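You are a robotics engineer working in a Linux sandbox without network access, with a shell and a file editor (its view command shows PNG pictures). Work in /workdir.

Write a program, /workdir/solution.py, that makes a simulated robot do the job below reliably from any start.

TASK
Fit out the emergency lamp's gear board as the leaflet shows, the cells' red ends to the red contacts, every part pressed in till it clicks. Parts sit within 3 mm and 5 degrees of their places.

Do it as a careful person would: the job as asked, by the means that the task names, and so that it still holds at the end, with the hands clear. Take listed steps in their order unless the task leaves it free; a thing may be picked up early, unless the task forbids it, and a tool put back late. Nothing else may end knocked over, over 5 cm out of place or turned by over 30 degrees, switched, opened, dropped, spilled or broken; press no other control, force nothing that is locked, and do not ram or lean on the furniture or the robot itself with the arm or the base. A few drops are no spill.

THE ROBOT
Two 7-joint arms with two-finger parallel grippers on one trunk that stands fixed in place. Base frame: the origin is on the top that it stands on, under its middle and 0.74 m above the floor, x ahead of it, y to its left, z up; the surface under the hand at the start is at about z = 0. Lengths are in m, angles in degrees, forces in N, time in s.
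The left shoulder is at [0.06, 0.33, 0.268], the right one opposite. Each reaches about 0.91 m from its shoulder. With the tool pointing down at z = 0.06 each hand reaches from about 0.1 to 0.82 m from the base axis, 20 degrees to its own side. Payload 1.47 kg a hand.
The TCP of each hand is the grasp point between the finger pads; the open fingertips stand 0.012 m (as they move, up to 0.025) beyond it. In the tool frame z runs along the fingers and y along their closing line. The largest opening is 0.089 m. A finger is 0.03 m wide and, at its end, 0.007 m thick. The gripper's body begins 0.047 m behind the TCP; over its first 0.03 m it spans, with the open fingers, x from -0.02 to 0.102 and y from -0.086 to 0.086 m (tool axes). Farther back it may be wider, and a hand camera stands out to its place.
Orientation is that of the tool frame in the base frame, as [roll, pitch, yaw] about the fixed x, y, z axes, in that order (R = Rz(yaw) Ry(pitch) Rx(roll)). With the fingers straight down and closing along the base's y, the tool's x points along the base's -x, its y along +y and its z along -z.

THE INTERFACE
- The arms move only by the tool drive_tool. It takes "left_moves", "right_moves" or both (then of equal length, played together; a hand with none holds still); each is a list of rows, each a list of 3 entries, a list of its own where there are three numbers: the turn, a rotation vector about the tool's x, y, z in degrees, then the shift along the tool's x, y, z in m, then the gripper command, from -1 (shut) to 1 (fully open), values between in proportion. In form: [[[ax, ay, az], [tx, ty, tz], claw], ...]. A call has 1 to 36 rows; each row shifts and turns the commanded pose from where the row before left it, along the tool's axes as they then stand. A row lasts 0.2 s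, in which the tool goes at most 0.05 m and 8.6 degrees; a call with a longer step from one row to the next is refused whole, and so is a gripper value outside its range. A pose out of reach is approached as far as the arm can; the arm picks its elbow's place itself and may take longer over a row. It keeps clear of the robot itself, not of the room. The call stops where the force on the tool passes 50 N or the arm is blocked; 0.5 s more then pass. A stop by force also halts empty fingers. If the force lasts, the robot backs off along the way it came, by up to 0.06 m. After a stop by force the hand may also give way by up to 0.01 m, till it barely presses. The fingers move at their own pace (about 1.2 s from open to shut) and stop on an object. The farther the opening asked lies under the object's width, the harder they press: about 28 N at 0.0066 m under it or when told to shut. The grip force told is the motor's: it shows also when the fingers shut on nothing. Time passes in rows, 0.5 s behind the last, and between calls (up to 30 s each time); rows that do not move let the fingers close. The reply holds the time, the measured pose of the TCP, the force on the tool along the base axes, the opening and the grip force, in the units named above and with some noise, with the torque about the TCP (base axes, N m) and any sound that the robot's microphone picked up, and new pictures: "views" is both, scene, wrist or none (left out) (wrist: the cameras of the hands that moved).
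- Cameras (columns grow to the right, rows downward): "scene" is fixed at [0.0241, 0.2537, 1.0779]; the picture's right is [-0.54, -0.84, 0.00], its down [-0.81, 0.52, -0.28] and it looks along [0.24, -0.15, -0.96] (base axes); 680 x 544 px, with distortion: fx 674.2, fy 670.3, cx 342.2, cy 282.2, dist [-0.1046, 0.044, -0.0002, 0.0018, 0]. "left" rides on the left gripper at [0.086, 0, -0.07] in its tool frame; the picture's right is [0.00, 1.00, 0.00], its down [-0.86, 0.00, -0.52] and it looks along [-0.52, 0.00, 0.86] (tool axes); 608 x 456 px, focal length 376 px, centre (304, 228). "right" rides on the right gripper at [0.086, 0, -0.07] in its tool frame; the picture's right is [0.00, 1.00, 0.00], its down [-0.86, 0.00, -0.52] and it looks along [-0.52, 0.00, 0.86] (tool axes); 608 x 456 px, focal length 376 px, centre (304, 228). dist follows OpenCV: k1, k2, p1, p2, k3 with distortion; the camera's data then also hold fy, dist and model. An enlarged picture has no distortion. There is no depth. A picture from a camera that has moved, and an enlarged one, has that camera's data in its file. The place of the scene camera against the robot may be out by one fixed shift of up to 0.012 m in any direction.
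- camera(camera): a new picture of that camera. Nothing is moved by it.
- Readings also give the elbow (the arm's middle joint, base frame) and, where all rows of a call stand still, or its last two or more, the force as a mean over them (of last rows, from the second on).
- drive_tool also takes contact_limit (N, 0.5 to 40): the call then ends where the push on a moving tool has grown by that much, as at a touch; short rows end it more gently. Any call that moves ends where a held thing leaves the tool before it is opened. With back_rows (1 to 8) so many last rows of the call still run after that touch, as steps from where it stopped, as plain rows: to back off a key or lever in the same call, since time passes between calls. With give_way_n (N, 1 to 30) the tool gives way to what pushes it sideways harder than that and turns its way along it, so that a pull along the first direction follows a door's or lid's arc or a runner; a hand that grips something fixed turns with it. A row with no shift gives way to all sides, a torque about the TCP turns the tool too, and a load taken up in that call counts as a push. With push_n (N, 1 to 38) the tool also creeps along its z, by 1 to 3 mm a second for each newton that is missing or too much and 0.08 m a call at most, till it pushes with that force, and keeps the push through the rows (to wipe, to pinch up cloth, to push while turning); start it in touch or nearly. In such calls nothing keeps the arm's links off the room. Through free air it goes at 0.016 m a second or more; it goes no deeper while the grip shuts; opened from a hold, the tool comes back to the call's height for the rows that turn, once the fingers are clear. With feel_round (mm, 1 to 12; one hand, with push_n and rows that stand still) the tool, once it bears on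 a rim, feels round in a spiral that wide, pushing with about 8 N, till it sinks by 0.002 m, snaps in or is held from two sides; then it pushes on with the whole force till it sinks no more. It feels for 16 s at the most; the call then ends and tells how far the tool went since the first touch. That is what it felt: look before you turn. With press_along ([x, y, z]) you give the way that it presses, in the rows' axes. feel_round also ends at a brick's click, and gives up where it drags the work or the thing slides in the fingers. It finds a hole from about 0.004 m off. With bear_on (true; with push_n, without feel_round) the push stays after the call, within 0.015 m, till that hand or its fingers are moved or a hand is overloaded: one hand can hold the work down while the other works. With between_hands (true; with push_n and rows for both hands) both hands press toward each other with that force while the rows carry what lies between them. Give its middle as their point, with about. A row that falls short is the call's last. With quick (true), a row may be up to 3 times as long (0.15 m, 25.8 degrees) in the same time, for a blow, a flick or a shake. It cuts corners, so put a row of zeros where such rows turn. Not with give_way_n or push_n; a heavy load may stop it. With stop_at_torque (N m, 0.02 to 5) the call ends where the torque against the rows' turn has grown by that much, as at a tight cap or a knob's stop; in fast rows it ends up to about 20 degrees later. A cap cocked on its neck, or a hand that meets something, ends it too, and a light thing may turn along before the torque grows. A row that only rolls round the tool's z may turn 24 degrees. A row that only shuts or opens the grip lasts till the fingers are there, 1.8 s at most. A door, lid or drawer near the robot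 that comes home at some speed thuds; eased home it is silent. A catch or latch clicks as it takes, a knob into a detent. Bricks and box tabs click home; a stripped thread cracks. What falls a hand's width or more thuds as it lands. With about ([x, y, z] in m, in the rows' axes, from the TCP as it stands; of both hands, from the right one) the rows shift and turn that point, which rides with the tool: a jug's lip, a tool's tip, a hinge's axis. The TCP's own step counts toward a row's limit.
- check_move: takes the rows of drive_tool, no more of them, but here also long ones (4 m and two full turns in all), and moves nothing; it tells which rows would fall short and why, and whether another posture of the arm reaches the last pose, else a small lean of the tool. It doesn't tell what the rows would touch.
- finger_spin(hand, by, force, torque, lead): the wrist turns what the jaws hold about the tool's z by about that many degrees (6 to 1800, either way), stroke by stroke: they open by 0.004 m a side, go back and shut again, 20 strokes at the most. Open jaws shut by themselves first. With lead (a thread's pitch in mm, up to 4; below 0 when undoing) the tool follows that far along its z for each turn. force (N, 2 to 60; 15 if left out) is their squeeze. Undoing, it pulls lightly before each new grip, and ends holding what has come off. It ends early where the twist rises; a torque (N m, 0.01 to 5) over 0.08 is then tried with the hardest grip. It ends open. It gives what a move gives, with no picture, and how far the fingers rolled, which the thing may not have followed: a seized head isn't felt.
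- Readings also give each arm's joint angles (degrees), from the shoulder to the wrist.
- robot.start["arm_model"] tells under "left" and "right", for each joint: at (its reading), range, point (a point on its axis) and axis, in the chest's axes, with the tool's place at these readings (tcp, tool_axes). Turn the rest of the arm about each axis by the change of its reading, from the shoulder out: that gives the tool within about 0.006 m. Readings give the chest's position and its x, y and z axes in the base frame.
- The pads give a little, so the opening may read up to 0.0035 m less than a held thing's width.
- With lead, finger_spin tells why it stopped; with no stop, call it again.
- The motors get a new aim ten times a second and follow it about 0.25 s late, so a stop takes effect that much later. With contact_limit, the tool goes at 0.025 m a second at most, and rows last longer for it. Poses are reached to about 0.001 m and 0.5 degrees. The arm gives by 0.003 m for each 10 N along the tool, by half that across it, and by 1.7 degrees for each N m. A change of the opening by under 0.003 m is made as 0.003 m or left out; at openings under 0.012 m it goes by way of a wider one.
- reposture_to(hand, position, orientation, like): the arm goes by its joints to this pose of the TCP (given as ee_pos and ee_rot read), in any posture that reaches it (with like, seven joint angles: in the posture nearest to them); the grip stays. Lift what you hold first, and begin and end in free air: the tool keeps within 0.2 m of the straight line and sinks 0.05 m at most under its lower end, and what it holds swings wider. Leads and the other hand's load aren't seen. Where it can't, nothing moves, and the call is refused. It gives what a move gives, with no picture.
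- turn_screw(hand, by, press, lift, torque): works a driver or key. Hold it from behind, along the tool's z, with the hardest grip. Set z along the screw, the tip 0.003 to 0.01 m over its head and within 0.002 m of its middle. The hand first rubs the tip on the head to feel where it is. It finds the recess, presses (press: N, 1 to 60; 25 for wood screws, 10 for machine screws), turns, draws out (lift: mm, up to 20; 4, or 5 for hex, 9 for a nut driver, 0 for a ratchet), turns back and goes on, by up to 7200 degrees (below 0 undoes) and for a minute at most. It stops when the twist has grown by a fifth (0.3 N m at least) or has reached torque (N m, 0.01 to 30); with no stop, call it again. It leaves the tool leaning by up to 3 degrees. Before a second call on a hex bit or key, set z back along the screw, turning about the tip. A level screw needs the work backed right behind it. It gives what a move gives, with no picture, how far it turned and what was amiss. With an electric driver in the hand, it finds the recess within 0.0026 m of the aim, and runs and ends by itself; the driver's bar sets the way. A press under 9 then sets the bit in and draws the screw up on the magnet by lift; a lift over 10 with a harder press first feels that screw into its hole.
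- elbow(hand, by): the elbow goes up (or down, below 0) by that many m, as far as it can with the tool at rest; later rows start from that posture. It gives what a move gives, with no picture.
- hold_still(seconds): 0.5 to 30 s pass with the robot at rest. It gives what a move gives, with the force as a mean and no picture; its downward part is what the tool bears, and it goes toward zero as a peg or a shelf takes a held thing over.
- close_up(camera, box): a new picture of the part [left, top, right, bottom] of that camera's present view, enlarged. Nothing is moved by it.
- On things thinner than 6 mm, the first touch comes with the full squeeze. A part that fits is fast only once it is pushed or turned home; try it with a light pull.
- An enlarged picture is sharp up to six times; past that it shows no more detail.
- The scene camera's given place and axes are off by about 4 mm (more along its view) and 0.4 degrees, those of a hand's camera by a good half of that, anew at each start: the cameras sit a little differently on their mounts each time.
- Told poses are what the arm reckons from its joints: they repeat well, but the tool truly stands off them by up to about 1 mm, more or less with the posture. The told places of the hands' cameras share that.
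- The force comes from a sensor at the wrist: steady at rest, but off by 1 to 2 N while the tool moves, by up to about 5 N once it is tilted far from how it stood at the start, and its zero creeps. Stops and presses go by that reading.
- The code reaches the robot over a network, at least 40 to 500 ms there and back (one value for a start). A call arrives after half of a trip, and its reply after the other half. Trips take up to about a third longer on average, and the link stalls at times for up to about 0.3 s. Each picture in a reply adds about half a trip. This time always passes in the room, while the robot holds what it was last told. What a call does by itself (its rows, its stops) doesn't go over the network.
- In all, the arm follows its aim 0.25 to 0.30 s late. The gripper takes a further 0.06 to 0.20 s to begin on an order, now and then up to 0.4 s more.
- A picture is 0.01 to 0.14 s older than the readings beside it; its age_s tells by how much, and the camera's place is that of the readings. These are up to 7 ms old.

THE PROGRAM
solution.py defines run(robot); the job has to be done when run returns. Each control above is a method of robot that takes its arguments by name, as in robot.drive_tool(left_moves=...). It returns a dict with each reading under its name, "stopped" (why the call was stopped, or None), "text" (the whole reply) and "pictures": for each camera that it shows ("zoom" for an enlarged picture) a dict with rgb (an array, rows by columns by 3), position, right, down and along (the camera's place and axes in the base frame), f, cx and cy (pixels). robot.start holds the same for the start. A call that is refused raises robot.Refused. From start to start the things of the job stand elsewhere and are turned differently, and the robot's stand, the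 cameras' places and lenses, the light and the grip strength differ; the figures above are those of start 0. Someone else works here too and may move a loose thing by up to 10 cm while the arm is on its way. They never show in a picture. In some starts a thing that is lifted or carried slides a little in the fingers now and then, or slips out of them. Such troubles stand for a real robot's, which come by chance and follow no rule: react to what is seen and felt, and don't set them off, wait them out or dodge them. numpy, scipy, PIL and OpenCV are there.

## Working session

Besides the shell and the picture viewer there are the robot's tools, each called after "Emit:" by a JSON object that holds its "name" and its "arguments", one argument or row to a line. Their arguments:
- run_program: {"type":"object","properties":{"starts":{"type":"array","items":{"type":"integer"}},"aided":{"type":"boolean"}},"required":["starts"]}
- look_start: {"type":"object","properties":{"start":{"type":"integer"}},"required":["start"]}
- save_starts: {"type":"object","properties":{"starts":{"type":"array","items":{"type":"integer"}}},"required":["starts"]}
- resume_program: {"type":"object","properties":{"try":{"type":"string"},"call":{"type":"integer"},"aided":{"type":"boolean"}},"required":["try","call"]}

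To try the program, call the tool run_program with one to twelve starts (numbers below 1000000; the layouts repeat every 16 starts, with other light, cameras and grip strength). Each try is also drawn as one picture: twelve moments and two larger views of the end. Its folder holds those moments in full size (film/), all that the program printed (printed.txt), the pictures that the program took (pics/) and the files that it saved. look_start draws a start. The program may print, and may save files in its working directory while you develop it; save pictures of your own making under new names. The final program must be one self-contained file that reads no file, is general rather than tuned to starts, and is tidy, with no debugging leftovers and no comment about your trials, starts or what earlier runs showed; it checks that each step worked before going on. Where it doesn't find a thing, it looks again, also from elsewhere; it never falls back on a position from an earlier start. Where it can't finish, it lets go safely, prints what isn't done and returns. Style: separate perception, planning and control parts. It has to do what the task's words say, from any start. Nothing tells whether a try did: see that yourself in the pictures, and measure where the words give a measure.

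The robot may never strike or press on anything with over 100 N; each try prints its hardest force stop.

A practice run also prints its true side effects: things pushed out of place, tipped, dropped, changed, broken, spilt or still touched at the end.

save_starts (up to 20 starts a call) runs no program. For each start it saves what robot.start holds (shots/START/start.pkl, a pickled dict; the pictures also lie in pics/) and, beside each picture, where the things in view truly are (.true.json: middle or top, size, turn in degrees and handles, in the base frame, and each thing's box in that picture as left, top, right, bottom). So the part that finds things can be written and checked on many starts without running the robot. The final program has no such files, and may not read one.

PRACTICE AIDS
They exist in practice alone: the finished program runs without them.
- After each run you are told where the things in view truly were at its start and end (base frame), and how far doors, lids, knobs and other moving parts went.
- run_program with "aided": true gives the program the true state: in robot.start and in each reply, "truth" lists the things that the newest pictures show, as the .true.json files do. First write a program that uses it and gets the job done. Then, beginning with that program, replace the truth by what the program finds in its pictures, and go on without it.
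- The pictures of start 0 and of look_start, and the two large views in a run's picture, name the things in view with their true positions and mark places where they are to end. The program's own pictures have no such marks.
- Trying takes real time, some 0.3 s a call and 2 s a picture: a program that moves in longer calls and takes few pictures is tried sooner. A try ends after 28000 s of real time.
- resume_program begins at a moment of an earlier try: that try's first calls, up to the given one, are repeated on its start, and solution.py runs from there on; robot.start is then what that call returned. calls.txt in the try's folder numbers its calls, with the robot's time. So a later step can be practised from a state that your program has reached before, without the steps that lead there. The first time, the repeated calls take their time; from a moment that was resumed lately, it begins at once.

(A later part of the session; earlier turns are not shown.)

```bash
cd /workdir && cat src/30_perception.py
```

```text
# =============================================================================
# Perception: pictures, fitting shapes to them, and finding things
# =============================================================================

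CAMERA_MOUNT = shift(0.086, 0.0, -0.07) @ turn("y", -31.1 * DEG) @ turn("z", 90 * DEG)
TABLE_TINT = np.array([0.495, 1.0, 0.77])
LEAST_TRUST = 0.4


def filled_patches(mask, least):
    """The convex outlines of the mask's patches that have at least so many pixels."""
    filled = np.zeros(mask.shape, np.uint8)
    for contour in cv2.findContours(mask.astype(np.uint8), cv2.RETR_EXTERNAL, cv2.CHAIN_APPROX_SIMPLE)[0]:
        if cv2.contourArea(contour) > least:
            cv2.fillConvexPoly(filled, cv2.convexHull(contour), 1)
    return filled > 0


def large_patches(mask, least):
    _, labels, stats, _ = cv2.connectedComponentsWithStats(mask.astype(np.uint8), connectivity=4)
    return mask & (stats[:, cv2.CC_STAT_AREA] > least)[labels]


class WhiteBalance:
    """Takes a camera's colour cast out, going by the table's green."""

    def __init__(self):
        self.tints, self.gains = np.empty((0, 3)), np.ones(3, np.float32)

    def take_in(self, rgb):
        pixels = cv2.blur(rgb, (5, 5))[::8, ::8].reshape(-1, 3) + 0.5
        tints = pixels / pixels[:, 1:2]
        table = (pixels[:, 1] > 30) & (np.abs(tints - TABLE_TINT) < [0.22, 1, 0.17]).all(1)
        self.tints = np.r_[self.tints, tints[table]][:50000]
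        if len(self.tints) > 200:
            self.gains = (TABLE_TINT / np.median(self.tints, 0)).astype(np.float32) ** 0.8


def colour_masks(image):
    """For each named colour, the pixels that may show it. The tray throws blue light on what stands in it."""
    hue, saturation, value = np.moveaxis(cv2.cvtColor(image / 255, cv2.COLOR_RGB2HSV), -1, 0)

    def tinted(low, high, least):
        return ((hue - low) % 360 < high - low) & (saturation > least) & (value > 0.06)

    green, blue = tinted(100, 195, 0.22), tinted(195, 242, 0.35)
    tray, neutral = filled_patches(blue, 4000), saturation < 0.27
    table_level, tray_level = (np.median(value[mask] if mask.any() else value) for mask in (green & ~tray, blue))
    level = np.where(tray, 0.5 * tray_level, table_level)
    return {
        "purple": tinted(243, 305, 0.22), "red": tinted(-50, 15, 0.38), "orange": tinted(15, 35, 0.28),
        "yellow": tinted(35, 64, 0.3), "green": green, "blue": blue,
        "mint": tinted(100, 140, 0.25) & (value > 1.1 * level) | (green & tray),
        "white": neutral & (value > 1.15 * level), "grey": neutral & (value > 0.3 * level),
        "black": neutral | (value < np.where(tray, 1.1, 0.65) * level),
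    }


class View:
    """A hand camera's picture, the pose of the tool as it was taken, and which pixels are free to sight."""

    def __init__(self, picture, tcp, mount, gains):
        axes = np.transpose([picture[axis] for axis in ("right", "down", "along")])
        self.tool = make_pose(Rotation.from_matrix(axes @ CAMERA_MOUNT[:3, :3].T), tcp)
        self.remount(mount)
        self.focal, self.centre = picture["f"], np.array([picture["cx"], picture["cy"]]) - 0.5
        self.image = cv2.GaussianBlur(picture["rgb"].astype(np.float32), (0, 0), 0.7) * gains
        self.masks = colour_masks(self.image)
        self.free = np.ones(self.image.shape[:2], bool)

    def remount(self, mount):
        self.pose = self.tool @ mount
        self.eye = place_of(self.pose)

    def depth(self, points):
        return (points - self.eye) @ self.pose[:3, 2]

    def project(self, points):
        local = (points - self.eye) @ self.pose[:3, :3]
        return self.centre + self.focal * local[..., :2] / np.maximum(local[..., 2:], 0.005)

    def on_level(self, pixels, height):
        """Where the rays of these pixels meet a level plane."""
        rays = (pixels - self.centre) / self.focal @ self.pose[:3, :2].T + self.pose[:3, 2]
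        return self.eye + rays * ((height - self.eye[2]) / np.minimum(rays[..., 2], -0.01))[..., None]

    def read(self, mask, pixels):
        """The mask's value at the pixels; outside the picture it is zero."""
        limit = np.array(mask.shape[::-1]) - 1
        inside = ((pixels > 1) & (pixels < limit - 1)).all(-1)
        index = np.rint(np.clip(pixels, 0, limit)).astype(int)
        return mask[index[..., 1], index[..., 0]] * inside

    def shows(self, points):
        return self.read(self.free, self.project(points))

    def share_shown(self, thing):
        """The share of the thing that lies in the free part of the picture."""
        return self.shows(apply(thing.pose, thing.kind.shape.spots[:, 0])).mean()

    def gap_shown(self, first, second):
        """How far apart two poses of a thing look, in metres across the line of sight."""
        return norm(self.project(first.corners) - self.project(second.corners)).mean() * self.depth(first.place) / self.focal

    def outline(self, solids, pose, margin=2):
        """The pixels that the solids cover."""
        mask = np.zeros(self.free.shape, np.uint8)
        for solid in solids:
            corners = apply(pose, solid.corners)
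            if self.depth(corners).min() > 0.005:
                cv2.fillConvexPoly(mask, cv2.convexHull(np.rint(self.project(corners)).astype(np.int32)), 1)
        return cv2.dilate(mask, np.ones((2 * margin + 1,) * 2, np.uint8)) > 0

    def block_where(self, hidden):
        """Blocks the pixels whose point just over the table is hidden, as the given function tells."""
        height, width = self.free.shape
        grid = np.stack(np.meshgrid(np.arange(1.5, width, 4), np.arange(1.5, height, 4)), -1)
        mask = hidden(self.eye, self.on_level(grid, 0.015).reshape(-1, 3)).reshape(grid.shape[:2])
        self.free &= cv2.resize(mask.astype(np.uint8), (width, height), interpolation=cv2.INTER_NEAREST) == 0


@dataclass(eq=False)
class Thing:
    """Something of a known kind at a pose; trust tells how well pictures bore it out, from 0 to 1."""
    kind: Kind
    pose: np.ndarray
    trust: float = 0.0

    @property
    def place(self):
        return place_of(self.pose)

    @property
    def corners(self):
        return apply(self.pose, self.kind.shape.corners)

    @property
    def stands_upright(self):
        return tilt_of(levelled(self)) < 10 * DEG and not self.is_perched

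    @property
    def is_perched(self):
        """Whether it lies on the board or on other things, not flat on the table or in the tray."""
        return self.corners[:, 2].min() > 8 * MM or np.abs(levelled(self)[2, :3]).max() < np.cos(10 * DEG)

    def distance(self, points):
        return self.kind.shape.distance(apply(inverse(self.pose), points))

    def overlaps(self, other):
        return min(self.distance(other.place), other.distance(self.place)) < 3 * MM


def levelled(thing):
    """A round part that lies on its side, rolled so that one of its axes is level."""
    axis = thing.kind.round_about
    if axis is None or abs(thing.pose[2, axis]) > 0.7:
        return thing.pose
    return thing.pose @ turn("xyz"[axis], np.arctan2(-thing.pose[2, (axis + 1) % 3], thing.pose[2, (axis + 2) % 3]))


def upright_over(goal, thing):
    """The goal, turned so that the thing gets there with the least turning."""
    kind = thing.kind
    if kind.round_about is None:
        return min(goal @ kind.alike, key=lambda pose: gap_between(pose, thing.pose)[1])
    least, _ = Rotation.align_vectors(goal[:3, kind.round_about], thing.pose[:3, kind.round_about])
    return make_pose(least * Rotation.from_matrix(thing.pose[:3, :3]), place_of(goal))


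def on_silhouette(edges, eye):
    """Which edge samples lie between a face turned to the eye and one turned away."""
    sight = eye[..., None, :] - edges[:, 0]
    return ((sight * edges[:, 2]).sum(-1) > 0) != ((sight * edges[:, 3]).sum(-1) > 0)


def visible_edges(view, shape, pose, others):
    """Indices of the shape's edge samples that should show as a change of colour."""
    eye = apply(inverse(pose), view.eye)
    points = apply(pose, shape.edges[:, 0])
    broad = shape.edge_breadths > 2.5 * view.depth(points) / view.focal
    normals = shape.edge_print_normals
    edge_on = np.abs((unit(eye - shape.edges[:, 0]) * normals).sum(-1)) < 0.2 * norm(normals)
    index = np.flatnonzero(on_silhouette(shape.edges, eye) & view.shows(points) & broad & ~edge_on)
    beside = shape.edges[index, 0] + 0.25 * MM * shape.edge_outward[index]
    entries = np.array([solid.entry(eye, beside) for solid in shape.solids])
    entries[shape.edge_owner[index], np.arange(len(index))] = np.inf
    behind = np.array([solid.colour for solid in shape.solids])[entries.argmin(0)]
    lead = (1 - entries.min(0)) * norm(beside - eye)
    index = index[np.isinf(lead) | ((lead < 1.5 * MM) & (behind != shape.edge_colours[index]))]
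    for other in others:
        into = inverse(other.pose)
        eye, ends = apply(into, view.eye), apply(into, points[index])
        in_line = norm(np.cross(eye, unit(ends - eye))) < other.kind.shape.radius + 1 * MM
        if in_line.any():
            entries = np.array([solid.entry(eye, ends, inset=-0.7 * MM) for solid in other.kind.shape.bodies])
            index = index[entries.min(0) > 1]
    return index


def find_edges(view, shape, pose, index, reach):
    """Searches across each edge sample, so many metres either way, for where its piece's colour ends.

    Gives the points, the outward directions in the picture, the pixels found and which of them are sound.
    """
    edges = shape.edges[index]
    points = apply(pose, edges[:, 0])
    pixels = view.project(points)
    along = unit(view.project(apply(pose, edges[:, 0] + 1e-4 * edges[:, 1])) - pixels)
    outward = view.project(apply(pose, edges[:, 0] + 1e-4 * shape.edge_outward[index])) - pixels
    across = along[:, ::-1] * [-1, 1]
    across *= np.sign((across * outward).sum(-1))[:, None]

    span = max(reach * view.focal / np.median(view.depth(points)), 2.0)
    offsets = np.arange(-np.ceil(span) - 1.5, np.ceil(span) + 1.6, 0.5)
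    line = pixels[:, None] + offsets[:, None] * across[:, None]
    profile = sum(cv2.remap(view.image, (line + side * along[:, None]).astype(np.float32), None, cv2.INTER_LINEAR,
                            borderMode=cv2.BORDER_REPLICATE) for side in (-1, 0, 1)) / 3

    shade, darkening = shape.edge_shades[index, None], shape.edge_darkenings[index, None]
    brightness = (profile * shade).sum(-1)
    level = 130 * norm(profile - brightness[..., None] * shade) / (norm(profile) + 35) - darkening * brightness

    rise = ndimage.maximum_filter1d(level[:, 3:] - level[:, :-3], 5)[:, 1:-1]
    offsets = (offsets[3:] + offsets[:-3])[1:-1] / 2
    change = norm(profile[:, 3:] - profile[:, :-3])
    peaks = (change[:, 1:-1] >= change[:, 2:]) & (change[:, 1:-1] >= change[:, :-2])
    blends_in = shape.edge_colours[index, None] == TRAY_COLOUR
    rise = peaks * (rise + change[:, 1:-1] * np.where(blends_in, 0.7, 0.1 * (rise > 0)))
    rows, best = np.arange(len(index)), np.argmax(rise * np.exp(-0.5 * (offsets / (0.8 * span)) ** 2), 1)
    before, peak, after = (change[rows, best + k] for k in range(3))
    fine = np.clip(0.25 * (before - after) / np.minimum(before - 2 * peak + after, -1e-6), -0.5, 0.5)
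    found = pixels + (offsets[best] + fine)[:, None] * across
    return points, across, found, (rise[rows, best] > 4) & view.read(view.free, found)


def edge_misfit(view, shape, pose, index, reach):
    """For each edge sample: how far off the picture's edge lies, the doubt in that, and its rate of change.

    The rate is with the pose, and with the swelling that glare and blur give to prints and to bodies.
    """
    points, across, found, sound = find_edges(view, shape, pose, index, reach)
    pixel = view.depth(points) / view.focal
    misfit = np.where(sound, ((found - view.project(points)) * across).sum(-1) * pixel, np.inf)
    sideways = across @ view.pose[:3, :2].T
    normal = sideways - (((points - view.eye) * sideways).sum(-1) / view.depth(points))[:, None] * view.pose[:3, 2]
    faces = shape.edges[index, 2:]
    sight = unit(apply(inverse(pose), view.eye) - shape.edges[index, 0])
    sliver = ((faces * sight[:, None]).sum(-1) * (norm(faces) > 2.5 * MM)).max(1).clip(min=0)
    doubt = np.hypot(0.4 * pixel, 0.12 * MM) + 0.6 * sliver * (sliver < 1 * MM + 2 * pixel)
    printed = shape.edge_print_normals[index].any(1)
    return misfit, doubt, np.c_[normal, np.cross(points - place_of(pose), normal), printed, ~printed]


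def agreement(view, thing, others=()):
    """The share of the thing's edges that the picture bears out; its long sides can't make up for its ends."""
    shape = thing.kind.shape
    index = visible_edges(view, shape, thing.pose, others)
    if len(index) < 10:
        return 0.0
    misfit, doubt, _ = edge_misfit(view, shape, thing.pose, index, 1 * MM)
    borne_out = np.abs(misfit) < 3 * doubt
    counted = np.where(~borne_out & (shape.edge_colours[index] == TRAY_COLOUR), 0.5, 1.0)
    crosswise = np.abs(shape.edges[index, 1, 0]) < 0.7
    at_ends = (borne_out[crosswise].sum() + 2) / (counted[crosswise].sum() + 2)
    return min(borne_out.sum() / max(counted.sum(), 20), 0.15 + 1.4 * at_ends)


def fit(views, thing, leeway, reach, others=(), axes=np.eye(3)):
    """The thing with its pose fitted to the edges in the views.

    Leeway is the doubt in the given pose, along and about the axes; reach is how far edges are sought at first.
    """
    shape, pose, frame = thing.kind.shape, thing.pose.copy(), block_diag(axes, axes, np.eye(2))
    leeway = np.r_[leeway, 0.1 * MM, 0.06 * MM]
    for stage, span in enumerate(np.geomspace(reach, 0.7 * MM, 7)):
        if stage % 3 == 0:
            seen = [(view, visible_edges(view, shape, pose, others)) for view in views]
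        rows = [edge_misfit(view, shape, pose, index, span) for view, index in seen if len(index)]
        if not rows:
            break
        misfit, doubt, rate = (np.concatenate(column) for column in zip(*rows))
        misfit, doubt, rate = (column[np.isfinite(misfit)] for column in (misfit, doubt, rate @ frame))
        drift = np.r_[place_of(pose) - thing.place,
                      Rotation.from_matrix(pose[:3, :3] @ thing.pose[:3, :3].T).as_rotvec(), 0, 0] @ frame
        step = np.zeros(8)
        for _ in range(4):
            scale = np.maximum(doubt, 0.25 * span)
            weight = 1 / (scale ** 2 + (misfit - rate @ step) ** 2) / 8
            hold = 1 / (np.square(leeway) + (drift + step) ** 2 / 6)
            step = np.linalg.solve(rate.T * weight @ rate + np.diag(hold), rate.T * weight @ misfit - hold * drift)
        step = frame @ step
        pose = make_pose(Rotation.from_rotvec(step[3:6]) * Rotation.from_matrix(pose[:3, :3]), place_of(pose) + step[:3])
    fitted = Thing(thing.kind, pose)
    fitted.trust = agreement(views[-1], fitted, others)
    return fitted


def leeway(sideways, upward, tilt, spin):
    return np.array([sideways * MM, sideways * MM, upward * MM, tilt * DEG, tilt * DEG, spin * DEG])


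def resting_leeway(kind):
    """The doubt in a rough pose; a cell may lie aslant on the rack's pegs."""
    return leeway(5, 0.3, 0.3, 10) if kind.is_board else leeway(5, 3, 6 if kind is CELL else 2, 10)


def calibrated(sightings):
    """The camera's true place on the tool and the board's true pose, from (view, board) pairs from several sides.

    Gives None if the sightings can't be reconciled.
    """
    board = sightings[-1][1]
    level = shift(*board.place[:2]) @ turn("z", heading_of(board.pose))
    in_camera = [inverse(view.pose) @ fit([view], seen, leeway(4, 4, 1, 1), 3 * MM).pose for view, seen in sightings]

    def errors(values):
        mount = CAMERA_MOUNT @ step_pose(values[:6])
        into_board = inverse(level @ step_pose(values[6:]))
        misses = [pose_step(into_board @ view.tool @ mount @ seen) / leeway(0.4, 0.5, 0.15, 0.1)
                  for (view, _), seen in zip(sightings, in_camera)]
        return np.concatenate(misses + [values / np.r_[leeway(2.5, 2.5, 0.3, 0.3), leeway(20, 0.2, 0.1, 10)]])

    solution = least_squares(errors, np.zeros(12), x_scale=MM, loss="soft_l1")
    note("calibration", np.abs(solution.fun).max().round(1), solution.fun.round(1)[-12:])
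    if np.abs(solution.fun).max() > 8:
        return None
    return CAMERA_MOUNT @ step_pose(solution.x[:6]), replace(board, pose=level @ step_pose(solution.x[6:]))


def board_in(view, board, others):
    """The board fitted from its last pose or, if the view hardly bears that out, from a pose near it; else None."""
    for radius, angle in zip([0] + [7 * MM] * 6, circle(6)[[0, 0, 3, 1, 4, 2, 5]]):
        start = replace(board, pose=shift(radius * np.cos(angle), radius * np.sin(angle)) @ board.pose)
        seen = fit([view], start, leeway(2, 0.3, 0.2, 1), 4 * MM, others)
        if seen.trust > 0.65:
            return fit([view], seen, leeway(2, 0.3, 0.2, 1), 2 * MM, others) if radius else seen
        note("board off", round(seen.trust, 2))
    return None


def slid_along(thing):
    """Poses that have the thing farther along its length, where its sides would fit as well."""
    steps = np.arange(4 * MM, thing.kind.shape.size[0] / 4 + 2 * MM, 4 * MM)
    return list(thing.pose @ shift(np.r_[-steps, steps]))


def refit(view, thing, doubt, others=(), other_poses=(), axes=np.eye(3)):
    """The thing fitted from its pose or, if the view hardly bears that out, from the best of some others."""
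    seen = fit([view], thing, doubt, 2.5 * MM, others, axes)
    note("refit", round(seen.trust, 2), diff(thing.pose, seen.pose))
    if seen.trust < 0.85:
        rivals = [fit([view], replace(thing, pose=pose), 2.5 * doubt, 2.5 * MM, others, axes)
                  for pose in [*other_poses, *slid_along(thing)]]
        rival = max(rivals, key=lambda rival: rival.trust)
        note("rival", round(rival.trust, 2), diff(thing.pose, rival.pose), round(view.gap_shown(seen, rival) / MM, 1))
        if rival.trust > max(seen.trust + (0.12 if view.gap_shown(seen, rival) > 1.3 * MM else 0.3), 0.5):
            return rival
    return seen


def part_in(view, thing, others):
    """A part whose pose is nearly known, as a close view shows it."""
    return refit(view, thing, leeway(1, 0.7, 1.5, 2), others)


def load_in(view, load):
    """The held part, in the tool frame, as the view shows it; it may have slid or swung between the pads."""
    pads = view.tool @ shift(z=20 * MM)
    slid = [pads @ shift(along * MM, 0, down * MM) @ turn("y", pitch * DEG) @ shift(z=-20 * MM) @ load.pose
            for along, down, pitch in itertools.product((-4, 0, 4), (0, 4, 8), (-12, 0, 12))]
    doubt = np.array([0.6 * MM, 0.4 * MM, 0.6 * MM, 0.5 * DEG, 2 * DEG, 0.5 * DEG])
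    seen = refit(view, replace(load, pose=view.tool @ load.pose), doubt, other_poses=slid, axes=view.tool[:3, :3])
    return replace(seen, pose=inverse(view.tool) @ seen.pose) if seen.trust > 0.5 else load


def between_pads(seen, planned):
    """A part's pose in the tool frame once the pads have centred and squared it."""
    pitch = Rotation.from_matrix(seen[:3, :3] @ planned[:3, :3].T).as_rotvec()[1]
    pose = turn("y", pitch) @ planned
    pose[:3, 3] = seen[0, 3], 0.0, seen[2, 3]
    return pose


def facing_areas(view, spots, poses):
    """For each pose and spot, the cosine under which the view sees it; zero if turned away."""
    sight = unit(apply(inverse(poses), view.eye)[:, None] - spots[:, 0])
    return np.maximum((sight * spots[:, 1]).sum(-1), 0)


def colour_match(view, kind, poses, masks):
    """For each pose: how far the picture has the kind's colours inside its outline, and others round it."""
    shape = kind.shape
    every = max(len(shape.spots) // 800, 1)
    spots, colours = shape.spots[::every], shape.spot_colours[::every]
    pixels = view.project(apply(poses, spots[:, 0]))
    facing = facing_areas(view, spots, poses)
    areas = facing * view.read(view.free, pixels)
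    score, total = 0.0, 1e-9
    for colour in set(colours) & set(masks):
        own = colours == colour
        area = areas[:, own].sum(1) + 1e-9
        score += (areas[:, own] * view.read(masks[colour], pixels[:, own])).sum(1) / np.sqrt(area)
        total += np.sqrt(area)
    score *= np.minimum(areas.sum(1) / facing.sum(1) / 0.6, 1) / total
    body = shape.solids[0].colour
    if body in (TRAY_COLOUR, "black") or kind.is_board:
        return score
    index = np.flatnonzero(shape.edge_owner == 0)[::3]
    edges = shape.edges[index]
    ring = view.project(apply(poses, edges[:, 0] + 3 * MM * shape.edge_outward[index]))
    counted = on_silhouette(edges, apply(inverse(poses), view.eye)) & view.read(view.free, ring)
    return score * (1 - (counted & view.read(masks[body], ring)).sum(1) / np.maximum(counted.sum(1), 1))


def guess_poses(view, kind, rest, colour, centre, area):
    """Poses at all headings that put the kind's patch of this colour on a blob of about its size."""
    shape = kind.shape
    count, floor = 72 if kind.is_board else 24, kind.floor
    poses = turn("z", circle(count)) @ rest
    poses[:, :3, 3] = view.on_level(centre, floor + shape.size[2] / 2)
    poses[:, 2, 3] = floor - apply(rest, shape.corners)[:, 2].min() * (not kind.is_board)
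    black_tops = (shape.spot_colours == "black") & (shape.spots[:, 1] @ rest[2, :3] > 0.9)
    spots = shape.spots[(shape.spot_colours == colour) | (black_tops & (colour == "grey"))]
    facing = facing_areas(view, spots, poses) + 1e-9
    middle = (apply(poses, spots[:, 0]) * facing[..., None]).sum(1) / facing.sum(1)[:, None]
    poses[:, :3, 3] += view.on_level(np.tile(centre, (count, 1)), middle[:, 2]) - middle
    ratio = area * (view.depth(middle) / view.focal) ** 2 / (facing.sum(1) * shape.spot_area)
    return poses[(ratio > 0.35) & (ratio < 3.5)]


def best_guess(view, kind, poses, masks):
    """The pose that matches the colours best, improved by a short random search."""
    random = np.random.default_rng(0)
    scores = colour_match(view, kind, poses, masks)
    for spread in (1.0, 0.6, 0.3):
        if scores.max() < 0.3:
            break
        best = poses[scores.argmax()]
        x, y, spin = random.normal(size=(3, 40)) * spread * [[4 * MM], [4 * MM], [min(3 * MM / kind.shape.radius, 0.15)]]
        poses = shift(best[0, 3] + x, best[1, 3] + y) @ turn("z", spin) @ shift(-best[0, 3], -best[1, 3]) @ best
        poses[0] = best
        scores = colour_match(view, kind, poses, masks)
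    return poses[scores.argmax()], scores.max()


def blobs(mask):
    """Middle and area of each patch in a mask."""
    closed = cv2.morphologyEx(mask.astype(np.uint8), cv2.MORPH_CLOSE, np.ones((3, 3), np.uint8))
    _, _, stats, centres = cv2.connectedComponentsWithStats(closed)
    return [(centre, area) for centre, area in zip(centres[1:], stats[1:, cv2.CC_STAT_AREA]) if area >= 20]


def judged(view, thing, masks, others):
    """A thing fitted from a rough pose, with its trust lowered by as much as its colours fail to show."""
    kind = thing.kind
    seen = fit([view], thing, resting_leeway(kind), 3 * MM, others)
    if kind in (CELL, CLAMP_BAR) and 0.15 < seen.trust < 0.8:
        rivals = [fit([view], Thing(kind, pose), resting_leeway(kind), 3 * MM, others) for pose in slid_along(seen)]
        seen = max([seen] + rivals, key=lambda rival: rival.trust)
    return replace(seen, trust=seen.trust * colour_match(view, kind, seen.pose[None], masks)[0])


def explain_blob(view, kind, rest, colour, centre, area, masks, others):
    """The ways in which a thing of this kind, resting in this way, accounts for a blob."""
    poses = guess_poses(view, kind, rest, colour, centre, area)
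    pose, match = best_guess(view, kind, poses, masks) if len(poses) else (None, 0)
    if match < 0.5:
        return []
    nearly_square = kind.round_about is None and kind.shape.size[0] < 1.3 * kind.shape.size[1]
    poses = [pose, pose @ turn("z", np.pi / 2)] if nearly_square else [pose]
    return [judged(view, Thing(kind, pose), masks, others) for pose in poses]


def detect(view, kinds, others=(), expected=(), wanted=lambda place: True, tipped=()):
    """The things of these kinds in a view, apart from the others that are known to be there.

    Expected things are tried where they were last seen. The tipped kinds are also sought on their sides.
    """
    unexplained, found = view.free.copy(), []
    for other in others:
        unexplained &= ~view.outline(other.kind.shape.solids[2 * other.kind.is_board:], other.pose)
    candidates = [judged(view, thing, view.masks, others) for thing in expected]
    while kinds:
        masks = {colour: mask & unexplained for colour, mask in view.masks.items()}
        seeds = {colour: blobs(masks[colour]) for kind in kinds for colour in kind.seeds}
        for kind in kinds:
            for rest, colour in itertools.product(kind.rests if kind in tipped else kind.rests[:1], kind.seeds):
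                for centre, area in seeds[colour]:
                    if wanted(view.on_level(centre, 0.015)):
                        candidates += explain_blob(view, kind, rest, colour, centre, area, masks, others)
        known = len(found)
        for thing in sorted(candidates, key=lambda thing: -thing.trust):
            if thing.trust > LEAST_TRUST and not any(thing.overlaps(other) for other in found):
                found.append(thing)
                unexplained &= ~view.outline(thing.kind.shape.solids, thing.pose)
        # Cells that touch make one blob, so what is left of it is tried again.
        kinds, candidates = {thing.kind for thing in found[known:]} & {CELL}, []
    return found
```

```bash
cd /workdir && cat src/35_bench.py; cat dev/flib.py dev/t21.py dev/t26.py
```

```text
# =============================================================================
# Perception: what is known of the bench
# =============================================================================

MAP_STEP, MAP_CORNER = 5 * MM, np.array([-0.1, -0.8])
MAP = np.stack(np.meshgrid(np.arange(200), np.arange(340), 0, indexing="ij"), -1)[:, :, 0] * MAP_STEP
MAP[..., :2] += MAP_CORNER
WORK_AREA = np.array([[-0.03, -0.62], [0.66, 0.72]])
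SEARCH_GRID = MAP[::5, ::5].reshape(-1, 3)
FOOT_RADIUS = 0.068
SHARP_RANGE = 0.42  # the farthest distance at which small parts can be told apart

# Until the leaflet has been seen, all the room in which it may stand is kept clear.
LEAFLET_ZONE = Solid(apply(shift(0.44), LEAFLET.corners * [1.3, 1.7, 1]))


def map_values(grid, points):
    index = np.rint((points[..., :2] - MAP_CORNER) / MAP_STEP).astype(int).clip(0, np.array(grid.shape) - 1)
    return grid[index[..., 0], index[..., 1]]


def nearness(place, spread):
    """For each point of the search grid, 1 at the place, falling off round it."""
    return np.exp(-norm((SEARCH_GRID - place) / spread) ** 2)


def behind_balls(balls, eye, points):
    """Which points have a ball between them and the eye."""
    rays, centres = unit(points - eye), balls[:, :3] - eye
    along = (rays @ centres.T).clip(0, norm(points - eye)[:, None])
    return (norm(centres) ** 2 - 2 * along * (rays @ centres.T) + along ** 2 < balls[:, 3] ** 2).any(1)


class LeafletFinder:
    """Sums up, over the views, how well each pose of the leaflet puts its pale face on the edge of the table's green."""

    def __init__(self):
        x, y, heading = np.meshgrid(np.arange(0.38, 0.6, 5 * MM), np.arange(-0.25, 0.25, 5 * MM), np.arange(-10, 11, 2))
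        self.places = np.c_[x.ravel(), y.ravel(), heading.ravel() * DEG]
        self.votes = np.zeros((len(self.places), 3))  # for its lower edge and its two ends

    def _rim(self, inset):
        """For each pose, points so far inside the face's lower edge (14 of them) and its ends (4 each)."""
        lower = [(inset, y) for y in np.linspace(-0.95, 0.95, 14) * LEAFLET_HALF_WIDTH]
        ends = [(up, side * (LEAFLET_HALF_WIDTH - inset)) for side in (-1, 1) for up in (0.015, 0.03, 0.045, 0.06)]
        x, y, heading = self.places.T
        return apply(shift(x, y) @ turn("z", heading), [up * LEAFLET_SLOPE + [0, y, 0] for up, y in lower + ends])

    def take_in(self, view):
        """The leaflet, once its lower edge and one of its ends have shown."""
        inner, outer = view.project(self._rim(6 * MM)), view.project(self._rim(-6 * MM))
        shown = view.read(view.free, inner) & view.read(view.free, outer)
        borne_out = view.read(view.masks["white"], inner) & view.read(view.masks["green"], outer)
        self.votes += np.add.reduceat(shown * np.where(borne_out, 1, -0.5), [0, 14, 18], axis=1)
        scores = self.votes.sum(1)
        best = scores > scores.max() - 1
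        lower, *ends = self.votes[best].mean(0)
        x, y, heading = self.places[best].mean(0)
        return LEAFLET.moved(shift(x, y) @ turn("z", heading)) if lower >= 8 and max(ends) >= 3 else None


class Bench:
    """The board, the loose parts, the leaflet and the walls, as the views so far have shown them."""

    def __init__(self, feet):
        self.feet = np.array(feet)[:, :2]                # where the robot stands on the table
        self.steps_done = 0
        self.board, self.loose, self.leaflet = None, [], LEAFLET_ZONE
        self.missing = None                              # the part last missed, as it was last known
        self.astray = set()                              # kinds of which one may lie on its side
        self.mirages = []                                # what looked like a part from afar, but not from close by
        self.walls = np.array([0.65, 0.50])              # the room is free at least up to this x and y
        self.table, self.bare = np.zeros((2, *MAP.shape[:2]), bool)
        self.leaflet_finder = LeafletFinder()
        self.unsearched = np.ones(len(SEARCH_GRID))

    @property
    def leaflet_seen(self):
        return self.leaflet is not LEAFLET_ZONE

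    @property
    def kinds_left(self):
        return list(dict.fromkeys(seat.kind for seat in SEATS[self.steps_done:]))

    def parts(self, kind):
        return [thing for thing in self.loose if thing.kind is kind]

    def may_lie_at(self, points):
        """Where a thing can lie at all."""
        inside = ((points[..., :2] > WORK_AREA[0]) & (points[..., :2] < WORK_AREA[1])).all(-1)
        off_robot = norm(points[..., None, :2] - self.feet).min(-1) > FOOT_RADIUS
        return inside & off_robot & (self.leaflet.distance(points + [0, 0, 0.02]) > 0)

    def things_besides(self, *things):
        return [other for other in [self.board] + self.loose if other and other not in things]

    def lies_in(self, seat, thing):
        """Whether a part lies so in its seat that a push takes it home."""
        home = upright_over(self.board.pose @ seat.pose, thing)
        offset = thing.place - place_of(home)
        return norm(offset[:2]) < 2 * MM and offset[2] < seat.kind.guided_from and gap_between(home, thing.pose)[1] < 5 * DEG

    def take_in(self, view, robot_balls, busy_with=()):
        """Brings everything up to date with a whole picture; while a part is in work, only the board."""
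        view.block_where(lambda eye, points: behind_balls(robot_balls, eye, points))
        if self.steps_done == 0 or not self.leaflet_seen:
            self.leaflet = self.leaflet_finder.take_in(view) or self.leaflet
        view.block_where(lambda eye, points: self.leaflet.entry(eye, points, inset=-6 * MM) < 1)
        self._chart(view)
        self._track_board(view, busy_with)
        if not busy_with:
            self._track_parts(view)
            self._mark_searched(view)

    def _chart(self, view):
        pixels, near = view.project(MAP), norm(MAP - view.eye) < 0.6
        green, tray = (view.read(large_patches(view.masks[colour] & view.free, 12000), pixels) & near
                       for colour in ("green", TRAY_COLOUR))
        self.bare = np.where(view.read(view.free, pixels) & near, green, self.bare)
        self.table |= green | tray
        for axis in (0, 1):
            spanned = np.flatnonzero(self.table.sum(1 - axis) > 20)
            self.walls[axis] = np.max(MAP_CORNER[axis] + spanned * MAP_STEP, initial=self.walls[axis])

    def _track_board(self, view, others):
        if self.board:
            if view.share_shown(self.board) < (0.15 if others else 0.4):
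                return
            board = board_in(view, self.board, others)
            if board:
                self.board = board
                return
            note("board lost", view.share_shown(self.board))
            self.lose_board()
        found = detect(view, (board_after(self.steps_done),), others, wanted=self.may_lie_at)
        self.board = found[0] if found and found[0].trust > 0.5 else None
        if self.board:
            self.loose = [thing for thing in self.loose if self.board.distance(thing.place) > 25 * MM]

    def _track_parts(self, view):
        def well_shown(thing):
            return view.share_shown(thing) > 0.9 and view.depth(thing.place) < SHARP_RANGE

        board = [self.board] if self.board else []
        expected = [thing for thing in self.loose if well_shown(thing)]
        for thing in expected:
            thing.trust /= 2
        for thing in detect(view, self.kinds_left, board, expected, self.may_lie_at, self.astray):
            if any(thing.overlaps(mirage) and thing.trust < mirage.trust + 0.15 for mirage in self.mirages):
                continue
            rivals = [other for other in self.loose + board if thing.overlaps(other)]
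            if not rivals or well_shown(thing) and self.board not in rivals:
                self.loose = [other for other in self.loose if other not in rivals] + [thing]
        self.loose = [thing for thing in self.loose if thing.trust > 0.3 and self.may_lie_at(thing.place)]

    def _mark_searched(self, view):
        pixels, near = view.project(SEARCH_GRID), view.depth(SEARCH_GRID) < SHARP_RANGE
        inner = cv2.erode(view.free.astype(np.uint8), np.ones((41, 41), np.uint8), borderValue=0) > 0
        self.unsearched[view.read(np.ones_like(view.free), pixels) & near] *= 0.6
        self.unsearched[view.read(inner, pixels) & near] *= 0.05

    def worth_searching(self):
        return self.unsearched * self.may_lie_at(SEARCH_GRID) * (SEARCH_GRID[:, :2] < self.walls + 0.1).all(1)

    def search_again(self, place):
        """Makes the whole bench worth another look, most of all round this place."""
        self.unsearched = 0.3 + 5 * nearness(place, 0.13)

    def lose_board(self):
        """Notes that the board is no longer where it was."""
        self.search_again(self.board.place)
        self.board = None

    def remove(self, thing):
        self.loose = [other for other in self.loose if other.kind is not thing.kind or not other.overlaps(thing)]

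    def give_up(self, thing):
        """Notes that a part is no longer where it was."""
        self.remove(thing)
        self.missing = thing
        self.astray.add(thing.kind)
        self.search_again(thing.place)

    def take_in_fallen(self, views, lost):
        """The part that views from several sides show near where one was lost, or None."""
        fallen = FallenSearch(views, lost, self.things_besides()).best()
        if fallen:
            self.loose = [thing for thing in self.loose if not thing.overlaps(fallen)] + [fallen]
        return fallen

    def note_step_done(self):
        self.steps_done += 1
        self.missing, self.mirages = None, []
        self.board = replace(self.board, kind=board_after(self.steps_done))
        self.loose = [thing for thing in self.loose if thing.kind in self.kinds_left]

    def is_clear(self, points, gap, ignored=()):
        """Whether all the points keep this far from the things on the bench."""
        return all(norm(points - thing.place).min() > gap + thing.kind.shape.radius or thing.distance(points).min() > gap
                   for thing in self.things_besides(*ignored))

    def free_spots(self, radius):
        """A few places with bare table all round them, those in easy reach of both arms first."""
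        room = ndimage.distance_transform_edt(self.bare, MAP_STEP)
        spots = SEARCH_GRID[(map_values(room, SEARCH_GRID) > radius) & (np.abs(SEARCH_GRID[:, 0] - 0.3) < 0.17)]
        spots = [spot for spot in spots if self.may_lie_at(spot) and self.is_clear(spot[None] + [0, 0, 5 * MM], radius)]
        chosen = []
        for spot in sorted(spots, key=lambda spot: norm(spot - [0.35, 0, 0]) - 2 * min(map_values(room, spot), 0.09)):
            if len(chosen) < 4 and all(norm(spot - other) > 0.07 for other in chosen):
                chosen.append(spot)
        return chosen


from plib import *
import glob,rp,sol
KINDS={s.kind.name:s.kind for s in SEATS}
TRUE={v.name:k for k,v in NAMES.items()}
def case(f):
    d=pickle.load(open(f,'rb')); vs=[]
    for x in d['views']:
        v=View.__new__(View); v.__dict__.update(x); v.image=v.image.astype(np.float32); v.masks=colour_masks(v.image); vs.append(v)
    d['views']=vs; d['kind']=KINDS[d['kind']]; d['lost']=Thing(d['kind'],d['lost'])
    d['others']=[Thing(KINDS.get(n) or board_after(d['steps']),p,t) for n,p,t in d['others']]
    T=[t for t in d['truth'] if t['name']==TRUE[d['kind'].name]]
    board=d['others'][0]
    T=[t for t in T if not any(s.kind is d['kind'] and norm(apply(board.pose,place_of(s.pose))-t['centre'])<0.004 for s in SEATS[:d['steps']])]
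    d['true']=min(T,key=lambda t:norm((t['centre']-d['lost'].place)[:2]),default=None)
    return d
from flib import *
sol.note=lambda *a: print('     ',*a,end=' ')
ims=[]; show='-s' in sys.argv
for f in sorted(sum([glob.glob('/workdir/data/fall_'+a+'*') for a in sys.argv[1:] if a!='-s'],[])):
    d=case(f); t0=time.time(); r=FallenSearch(d['views'],d['lost'],d['others']).best(); T=d['true']
    e=(r.place-T['centre'])*1000 if r and T else np.zeros(3)
    print(f[19:-4],d['kind'].name[:8],'true',T and ((np.array(T['centre'])*1000).round(),T['yaw'],T['tilt']),'got',r and (e.round(1),round(heading_of(r.pose)/DEG),round(tilt_of(r.pose)/DEG)),round(time.time()-t0,1),'BAD' if not r or norm(e)>2.5 or d['kind'] is not CELL and abs(tilt_of(r.pose)/DEG-T['tilt'])>6 else '')
    if show:
        for v in d['views']:
            c=np.clip(v.project(np.array(T['centre']) if T else d['lost'].place).astype(int),90,[518,366])
            ims.append(rp.draw(sol,v,[r] if r else [],1.5,d['others'])[int(c[1]*1.5)-135:int(c[1]*1.5)+135,int(c[0]*1.5)-135:int(c[0]*1.5)+135])
if show: sheet(ims,6)
from flib import *
sol.note=lambda *a: None
f=glob.glob('/workdir/data/fall_'+sys.argv[1]+'*')[0]
d=case(f); S=FallenSearch(d['views'],d['lost'],d['others']); T=d['true']; print(T['centre'],T['yaw'],T['tilt'],d['lost'].place)
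ims=[]
g=S._first_guesses(); rough,sc=S._climbed(g,[5]*3); rough,sc=S._climbed(rough[:8],[4,3,3,2,2])
for p,s in zip(rough,sc): print(desc(Thing(S.kind,p)),round(s,2))
poses,scores=S._climbed(np.r_[rough[0]@QUARTER_TURNS,rough[1:3]],[3,3,2,2,1])
for p,s in list(zip(poses,scores))[:14]:
    t=S._sharpest([p]); print(desc(Thing(S.kind,p)),round(s,2),'->',desc(t))
if T['tilt']<5:
    t=S._sharpest([shift(*T['centre'])@turn('z',T['yaw']*DEG)]); print('true',desc(t),S._support(t.pose[None]))
for e in S.evidence:
    v=e.view
    ims.append(rp.draw(sol,v,[Thing(S.kind,rough[0])],0.7,d['others']))
    for k,vo in list(e.votes.items())[:3]: ims.append(cv2.resize(np.repeat(((vo+1)*127).astype(np.uint8)[...,None],3,2),None,fx=0.7,fy=0.7))
print(list(e.votes)); sheet(ims,1+min(3,len(e.votes)))
```

```bash
cd /workdir && cat src/60_job.py
```

```text
# =============================================================================
# The job
# =============================================================================

TRIES_PER_STEP = 20
VIEWS_PER_SEARCH, SEARCHES_PER_STEP = 20, 5
MOST_PRESSES = 3
HOVER = 6 * MM  # over the height at which a part may first meet the board
AIM_OFFSETS = np.array([0, 0, 1.5, -1.5]) * MM  # along the pads, where a held part's place is least sure
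WIGGLE_RADII = np.array([1.8, 2.6, 3.4]) * MM
FIRM_PUSH, GENTLE_PUSH = 40, 12  # newtons


class Job:
    """Works through the leaflet's steps, trying a step afresh whenever something goes wrong in it."""

    def __init__(self, robot):
        self.arms = [Arm(robot, side) for side in SIDES]
        self.bench = Bench([np.zeros(3)] + [arm.chain.shoulder for arm in self.arms])
        self.planner = Planner(self.bench, self.arms, robot.start["pictures"]["scene"]["position"])
        self.active = self.arms[0]  # the arm that moved last
        self.in_seat = False        # the present step's part lies in its seat
        self.may_detour = True      # it has not been set down for a better grasp yet
        self.lost = None            # it may lie anyhow near this pose
        self.clicks_before = 0
        self.silent_presses = 0
        self.vain_searches = 0

    @property
    def clicked(self):
        return sum(arm.clicks for arm in self.arms) > self.clicks_before

    def run(self):
        for arm in self.arms:
            self.bench.take_in(arm.first_view(), self.planner.robot_balls(arm))
        for number, seat in enumerate(SEATS, 1):
            if not self.do_step(seat):
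                print("Not done:", ", ".join(left.kind.name for left in SEATS[number - 1:]))
                break
            print(f"{number}. The {seat.kind.name} is home.")
        self.withdraw()

    def withdraw(self):
        """Sets down what is still held and takes the hands away."""
        for _ in range(3):
            try:
                self.free_hands()
                self.park(self.active)
                return
            except Setback as setback:
                print(f"Setback in withdrawing: {setback}.")

    def do_step(self, seat):
        self.in_seat, self.may_detour, self.lost = False, True, None
        self.silent_presses = self.vain_searches = 0
        self.clicks_before = sum(arm.clicks for arm in self.arms)
        for _ in range(TRIES_PER_STEP):
            try:
                self.free_hands()
                self.find_board()
                if not self.in_seat:
                    self.bring(seat)
                if self.in_seat:
                    self.press_home(seat)
                    self.bench.note_step_done()
                    return True
            except Setback as setback:
                print(f"Setback with the {seat.kind.name}: {setback}.")
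                note("at")
                if isinstance(setback, Dropped):
                    self.lose(setback.thing)
            if self.vain_searches >= SEARCHES_PER_STEP:
                break
        return False

    def lose(self, thing):
        """Notes that the present step's part may lie anyhow near where it last was."""
        self.bench.give_up(thing)
        self.lost, self.in_seat, self.may_detour = thing, False, True

    # ----- getting about and looking -----

    def travel(self, arm, joints):
        """Lifts the hand clear and takes the arm to a posture, by another route if one fails."""
        arm.rise()
        for routes_left in (2, 1, 0):
            try:
                if joint_travel(arm.joints, joints) > 0.5 * DEG:
                    arm.travel(self.planner.route(arm, joints))
                return
            except NoWay:
                note("no way")
                if not routes_left:
                    raise

    def park(self, arm):
        if arm.at_work:
            self.travel(arm, self.planner.parked[arm])
            arm.at_work = False

    def go(self, arm, joints):
        self.park(self.planner.other(arm))
        self.active, arm.at_work = arm, True
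        self.travel(arm, joints)

    def look(self, arm, busy_with=()):
        view = arm.look()
        self.bench.take_in(view, self.planner.robot_balls(arm), busy_with)
        return view

    def board(self):
        """The board, as the last view has shown it."""
        if not self.bench.board:
            raise Setback("the board has moved")
        return self.bench.board

    def search(self, found, interest=1.0):
        """Looks where the bench has been seen least, till something is found. Tells whether it was."""
        for _ in range(VIEWS_PER_SEARCH):
            choice = not found() and self.planner.search_view(self.bench.worth_searching() * interest)
            if not choice:
                break
            arm, joints = choice
            self.go(arm, joints)
            arm.set_opening(FULL_OPENING)
            self.look(arm)
            note("search", arm.side, [(t.kind.name[:4], round(float(t.trust), 1)) for t in self.bench.loose if t.kind is SEATS[self.bench.steps_done].kind])
        self.vain_searches += not found()
        return bool(found())

    def find_board(self):
        if not self.bench.leaflet_seen and self.bench.steps_done == 0:
            self.search(lambda: self.bench.leaflet_seen, nearness([0.45, 0, 0], [0.1, 0.35, 1]))
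        if not self.search(lambda: self.bench.board, nearness([0.28, 0, 0], 0.25)):
            raise Setback("the board is nowhere to be seen")

    def calibrate(self, arm):
        """Finds how the arm's camera truly sits, by looking at the board from three sides."""
        if arm.calibrated:
            return
        sightings = []
        for joints in self.planner.views_round(arm, self.bench.board.place, 0.26):
            self.go(arm, joints)
            arm.set_opening(FULL_OPENING)
            view = self.look(arm)
            sightings.append((view, self.board()))
        if len(sightings) == 3:
            result = calibrated(sightings)
            if not result:
                raise Setback("the views of the board don't agree")
            arm.mount, self.bench.board = result
            note("mount", diff(CAMERA_MOUNT, arm.mount))
        arm.calibrated = True

    # ----- fetching a part -----

    def bring(self, seat):
        """Takes a part to its seat, or to where it can be grasped better."""
        fallen = self.lost and self.find_fallen()
        if fallen and self.bench.lies_in(seat, fallen) and self.silent_presses < MOST_PRESSES:
            self.bench.remove(fallen)
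            self.in_seat = True
            return
        transfer = self.line_up(seat, fallen)
        self.pick_up(transfer)
        self.go(transfer.arm, transfer.over_goal)
        if transfer.to_seat:
            self.put_in(transfer.arm, seat)
        else:
            self.set_down(transfer.arm, transfer.goal)
            self.may_detour = False

    def find_fallen(self):
        """Looks from several sides at where the part was lost. Gives the part, or None."""
        lost, target = self.lost, self.lost.place * [1, 1, 0] + [0, 0, 0.02]
        self.bench.remove(lost)
        rounds = {arm: self.planner.views_round(arm, target, 0.22) for arm in self.arms}
        arm = max(self.arms, key=lambda arm: len(rounds[arm]) + 0.5 * (arm is self.active))
        self.calibrate(arm)
        views = []
        for joints in rounds[arm]:
            self.go(arm, joints)
            arm.set_opening(FULL_OPENING)
            views.append(self.look(arm, [lost]))
        self.board()
        self.lost = None
        fallen = self.bench.take_in_fallen(views, lost) if views else None
        note("found", lost.kind.name, (lost.place / MM).round(), fallen and ((fallen.place / MM).round(1), round(tilt_of(fallen.pose) / DEG), round(fallen.trust, 2)))
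        return fallen

    def find_part(self, kind):
        """Searches the bench till a part of this kind is known; failing that, picks a place for a closer look."""
        if not self.search(lambda: self.bench.parts(kind) and self.bench.board):
            missing, self.bench.missing = self.bench.missing, None
            if not missing and self.bench.board:
                missing = Thing(kind, self.bench.board.pose @ shift(self.planner.random.choice([-0.06, 0.06])))
            if missing:
                self.lose(replace(missing, kind=kind))
                self.bench.missing = None
            raise Setback("it is nowhere to be seen")

    def line_up(self, seat, fallen):
        """Goes over a part and plans anew by what shows there, till a hand is over its grasp.

        A fallen part is known better from its several views, so the hand goes for it at once.
        """
        earlier = list(self.bench.loose)
        for _ in range(6):
            self.find_part(seat.kind)
            things = [fallen] if fallen else self.bench.parts(seat.kind)
            transfer = TransferSearch(self.planner, seat).best(things, self.may_detour)
            if not transfer:
                for thing in things:
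                    self.bench.give_up(thing)
                raise Setback("no grasp reaches it")
            arm, thing = transfer.arm, transfer.grasp.thing
            if thing not in earlier and arm.is_near(transfer.entry) and arm.is_in(transfer.over_part):
                return transfer
            note("plan", arm.side, (thing.place / MM).round(), (transfer.over_part / DEG).round(), round(transfer.cost, 1))
            self.calibrate(arm)
            self.go(arm, transfer.over_part)
            arm.set_opening(transfer.opening)
            if fallen:
                return transfer
            earlier, expected = list(self.bench.loose), replace(thing)
            self.look(arm)
            if not any(other not in earlier and other.overlaps(thing) for other in self.bench.parts(seat.kind)):
                note("not there", round(expected.trust, 2))
                self.bench.give_up(thing)
                if expected.trust < 0.6:
                    self.bench.mirages.append(expected)
        raise Setback("it can't be made out")

    def pick_up(self, transfer):
        arm, grasp, thing = transfer.arm, transfer.grasp, transfer.grasp.thing
        note("pick", arm.side, (thing.place / MM).round(1), round(heading_of(thing.pose) / DEG), round(tilt_of(thing.pose) / DEG), round(thing.trust, 2), "lean", round(grasp.lean / DEG), "cost", round(transfer.cost, 1), transfer.to_seat)
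        arm.move(at_carry_height(transfer.entry, transfer.opening))
        arm.set_opening(transfer.opening)
        self.planner.failed_grasps.append(grasp.pose)
        if not thing.stands_upright:
            self.lost = thing
        seen = self.grip(transfer)
        self.planner.failed_grasps.pop()
        self.bench.remove(thing)
        self.lost = None
        arm.load = replace(seen, pose=between_pads(inverse(arm.pose) @ seen.pose, inverse(grasp.hold)))
        arm.rise()

    def grip(self, transfer):
        """Goes down round the part and shuts the fingers on it. Gives the part as it was seen between them."""
        arm, grasp, thing = transfer.arm, transfer.grasp, transfer.grasp.thing
        arm.slide_to(transfer.entry, grasp.pose)
        seen = part_in(arm.look_closely(thing.corners), thing, self.bench.things_besides(thing))
        if seen.trust < 0.45 or (np.abs((seen.place - thing.place) @ arm.pose[:3, :3]) > np.array([6, 3, 4]) * MM).any():
            raise Setback("it is not between the fingers")
        arm.set_opening(SHUT)
        if not -4 * MM < arm.width - grasp.width < 1.5 * MM:
            width = arm.width
            arm.set_opening(transfer.opening)
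            raise Setback(f"the fingers closed to {width / MM:.1f} mm, not to {grasp.width / MM:.1f} mm")
        return seen

    def set_down(self, arm, goal):
        arm.move(goal @ inverse(arm.load.pose), stride=3 * MM, contact=3)
        thing = arm.let_go()
        self.bench.give_up(thing)
        arm.set_opening(min(arm.width + 10 * MM, FULL_OPENING))
        arm.rise()
        self.look(arm)
        if not any(part.stands_upright and norm(part.place - thing.place) < 30 * MM for part in self.bench.parts(thing.kind)):
            self.lost = thing

    def free_hands(self):
        """Sets a part that is still in the fingers down on bare table."""
        arm = self.active
        if arm.load:
            goal, joints = self.planner.resting_place(arm)
            self.go(arm, joints)
            self.set_down(arm, goal)

    # ----- putting it in -----

    def tool_at_seat(self, arm, seat):
        return upright_over(self.board().pose @ seat.pose, arm.held) @ inverse(arm.load.pose)

    def put_in(self, arm, seat):
        """Lowers the held part till its seat guides it, and lets go of it there."""
        for offset in AIM_OFFSETS:
            self.hold_over(arm, seat)
            target = self.sight_seat(arm, seat)
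            if self.lower_in(arm, seat, shift(*offset * target[:3, 0] * [1, 1, 0]) @ target):
                arm.let_go()
                self.in_seat, self.silent_presses = True, 0
                return
            arm.rise()
        raise Setback("it doesn't go into its seat")

    def lower_in(self, arm, seat, target):
        """Goes down toward the target, with ever wider wiggles where the part catches. Tells whether it is in."""
        kind = seat.kind
        arm.move(raised(target, kind.lead_in + HOVER / 2), contact=6)
        arm.move(raised(target, kind.let_go_at), stride=2 * MM, contact=4)
        note("touch", diff(target, arm.pose), arm.force)
        if arm.height_over(target) > kind.lead_in + 4 * MM:
            self.lost = Thing(kind, self.bench.board.pose @ seat.pose)
            raise Setback("something lies in its way")
        for radius in WIGGLE_RADII:
            caught_at = arm.height_over(target)
            if self.clicked or not kind.guided_from < caught_at < kind.lead_in + 1.5 * MM:
                break
            arm.wiggle(radius)
            note("wiggled", diff(target, arm.pose), arm.force)
            if kind.guided_from < arm.height_over(target) < caught_at - 1 * MM:
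                arm.move(raised(arm.aim, kind.let_go_at - arm.height_over(target)), stride=1 * MM, contact=4)
                note("on", diff(target, arm.pose), arm.force)
        return self.clicked or arm.height_over(target) <= kind.guided_from

    def hold_over(self, arm, seat):
        """Brings the held part over its seat, by what a view of both shows."""
        for _ in range(3):
            arm.load = load_in(self.look(arm, [arm.held]), arm.load)
            target = raised(self.tool_at_seat(arm, seat), seat.kind.let_go_at)
            joints = self.planner.posture_over(arm, target)
            if arm.is_near(target) and arm.is_in(joints):
                break
            self.go(arm, joints)
        arm.move(at_carry_height(target, arm.width, arm.load))

    def sight_seat(self, arm, seat):
        """Takes a close view of the held part from just over its seat. Gives the tool's pose that has it home."""
        corners = seat.kind.shape.corners
        arm.move(raised(self.tool_at_seat(arm, seat), seat.kind.lead_in + HOVER), stride=5 * MM, contact=4)
        surroundings = apply(self.bench.board.pose @ seat.pose, corners + np.sign(corners) * [12 * MM, 12 * MM, 0])
        view = arm.look_closely(np.r_[apply(arm.held.pose, corners), surroundings])
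        arm.load = load_in(view, arm.load)
        board = fit([view], self.bench.board, leeway(1, 0.3, 0.15, 0.3), 2 * MM, [arm.held])
        note("board", round(board.trust, 2), diff(self.bench.board.pose, board.pose))
        if board.trust < 0.5:
            self.bench.lose_board()
            raise Setback("the board has moved")
        self.bench.board = board
        return self.tool_at_seat(arm, seat)

    def press_home(self, seat):
        """Presses the part with the shut fingertips till it clicks, and checks where it sits."""
        def seated():
            return Thing(seat.kind, self.board().pose @ seat.pose)

        top = apply(seated().pose, [0, 0, seat.kind.shape.size[2] / 2])
        arm, tool, joints = self.planner.press_posture(self.active, top)
        self.go(arm, joints)
        arm.set_opening(SHUT)
        before = seated()
        self.look(arm, [before])
        if gap_between(seated().pose, before.pose)[0] > 12 * MM:
            raise Setback("the board has moved")
        tool = shift(*(seated().place - before.place)) @ tool
        arm.move(raised(tool, 14 * MM))
        arm.move(raised(tool, -3 * MM), stride=4 * MM, contact=3)
        height = arm.height_over(tool)
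        note("top", round(height / MM, 1))
        if -2 * MM < height < seat.kind.guided_from + 2 * MM:
            arm.press(GENTLE_PUSH if self.clicked else FIRM_PUSH, height + 4 * MM)
        height = arm.height_over(tool)
        arm.rise(10 * MM)
        view = self.look(arm, [seated()])
        seen = fit([view], seated(), leeway(1, 0.5, 1, 2), 2 * MM, [self.bench.board])
        note("check", round(seen.trust, 2), diff(seated().pose, seen.pose), round(height / MM, 1), self.clicked)
        if self.clicked:
            return
        self.silent_presses += 1
        in_place = seen.trust > 0.6 and norm(seen.place - seated().place) < 2 * MM
        if not in_place or self.silent_presses >= MOST_PRESSES and abs(height) > 1 * MM:
            self.lose(seated())
            raise Setback("it is not in its seat")
        if self.silent_presses < MOST_PRESSES:
            raise Setback("it has not clicked")


def run(robot):
    Job(robot).run()
```

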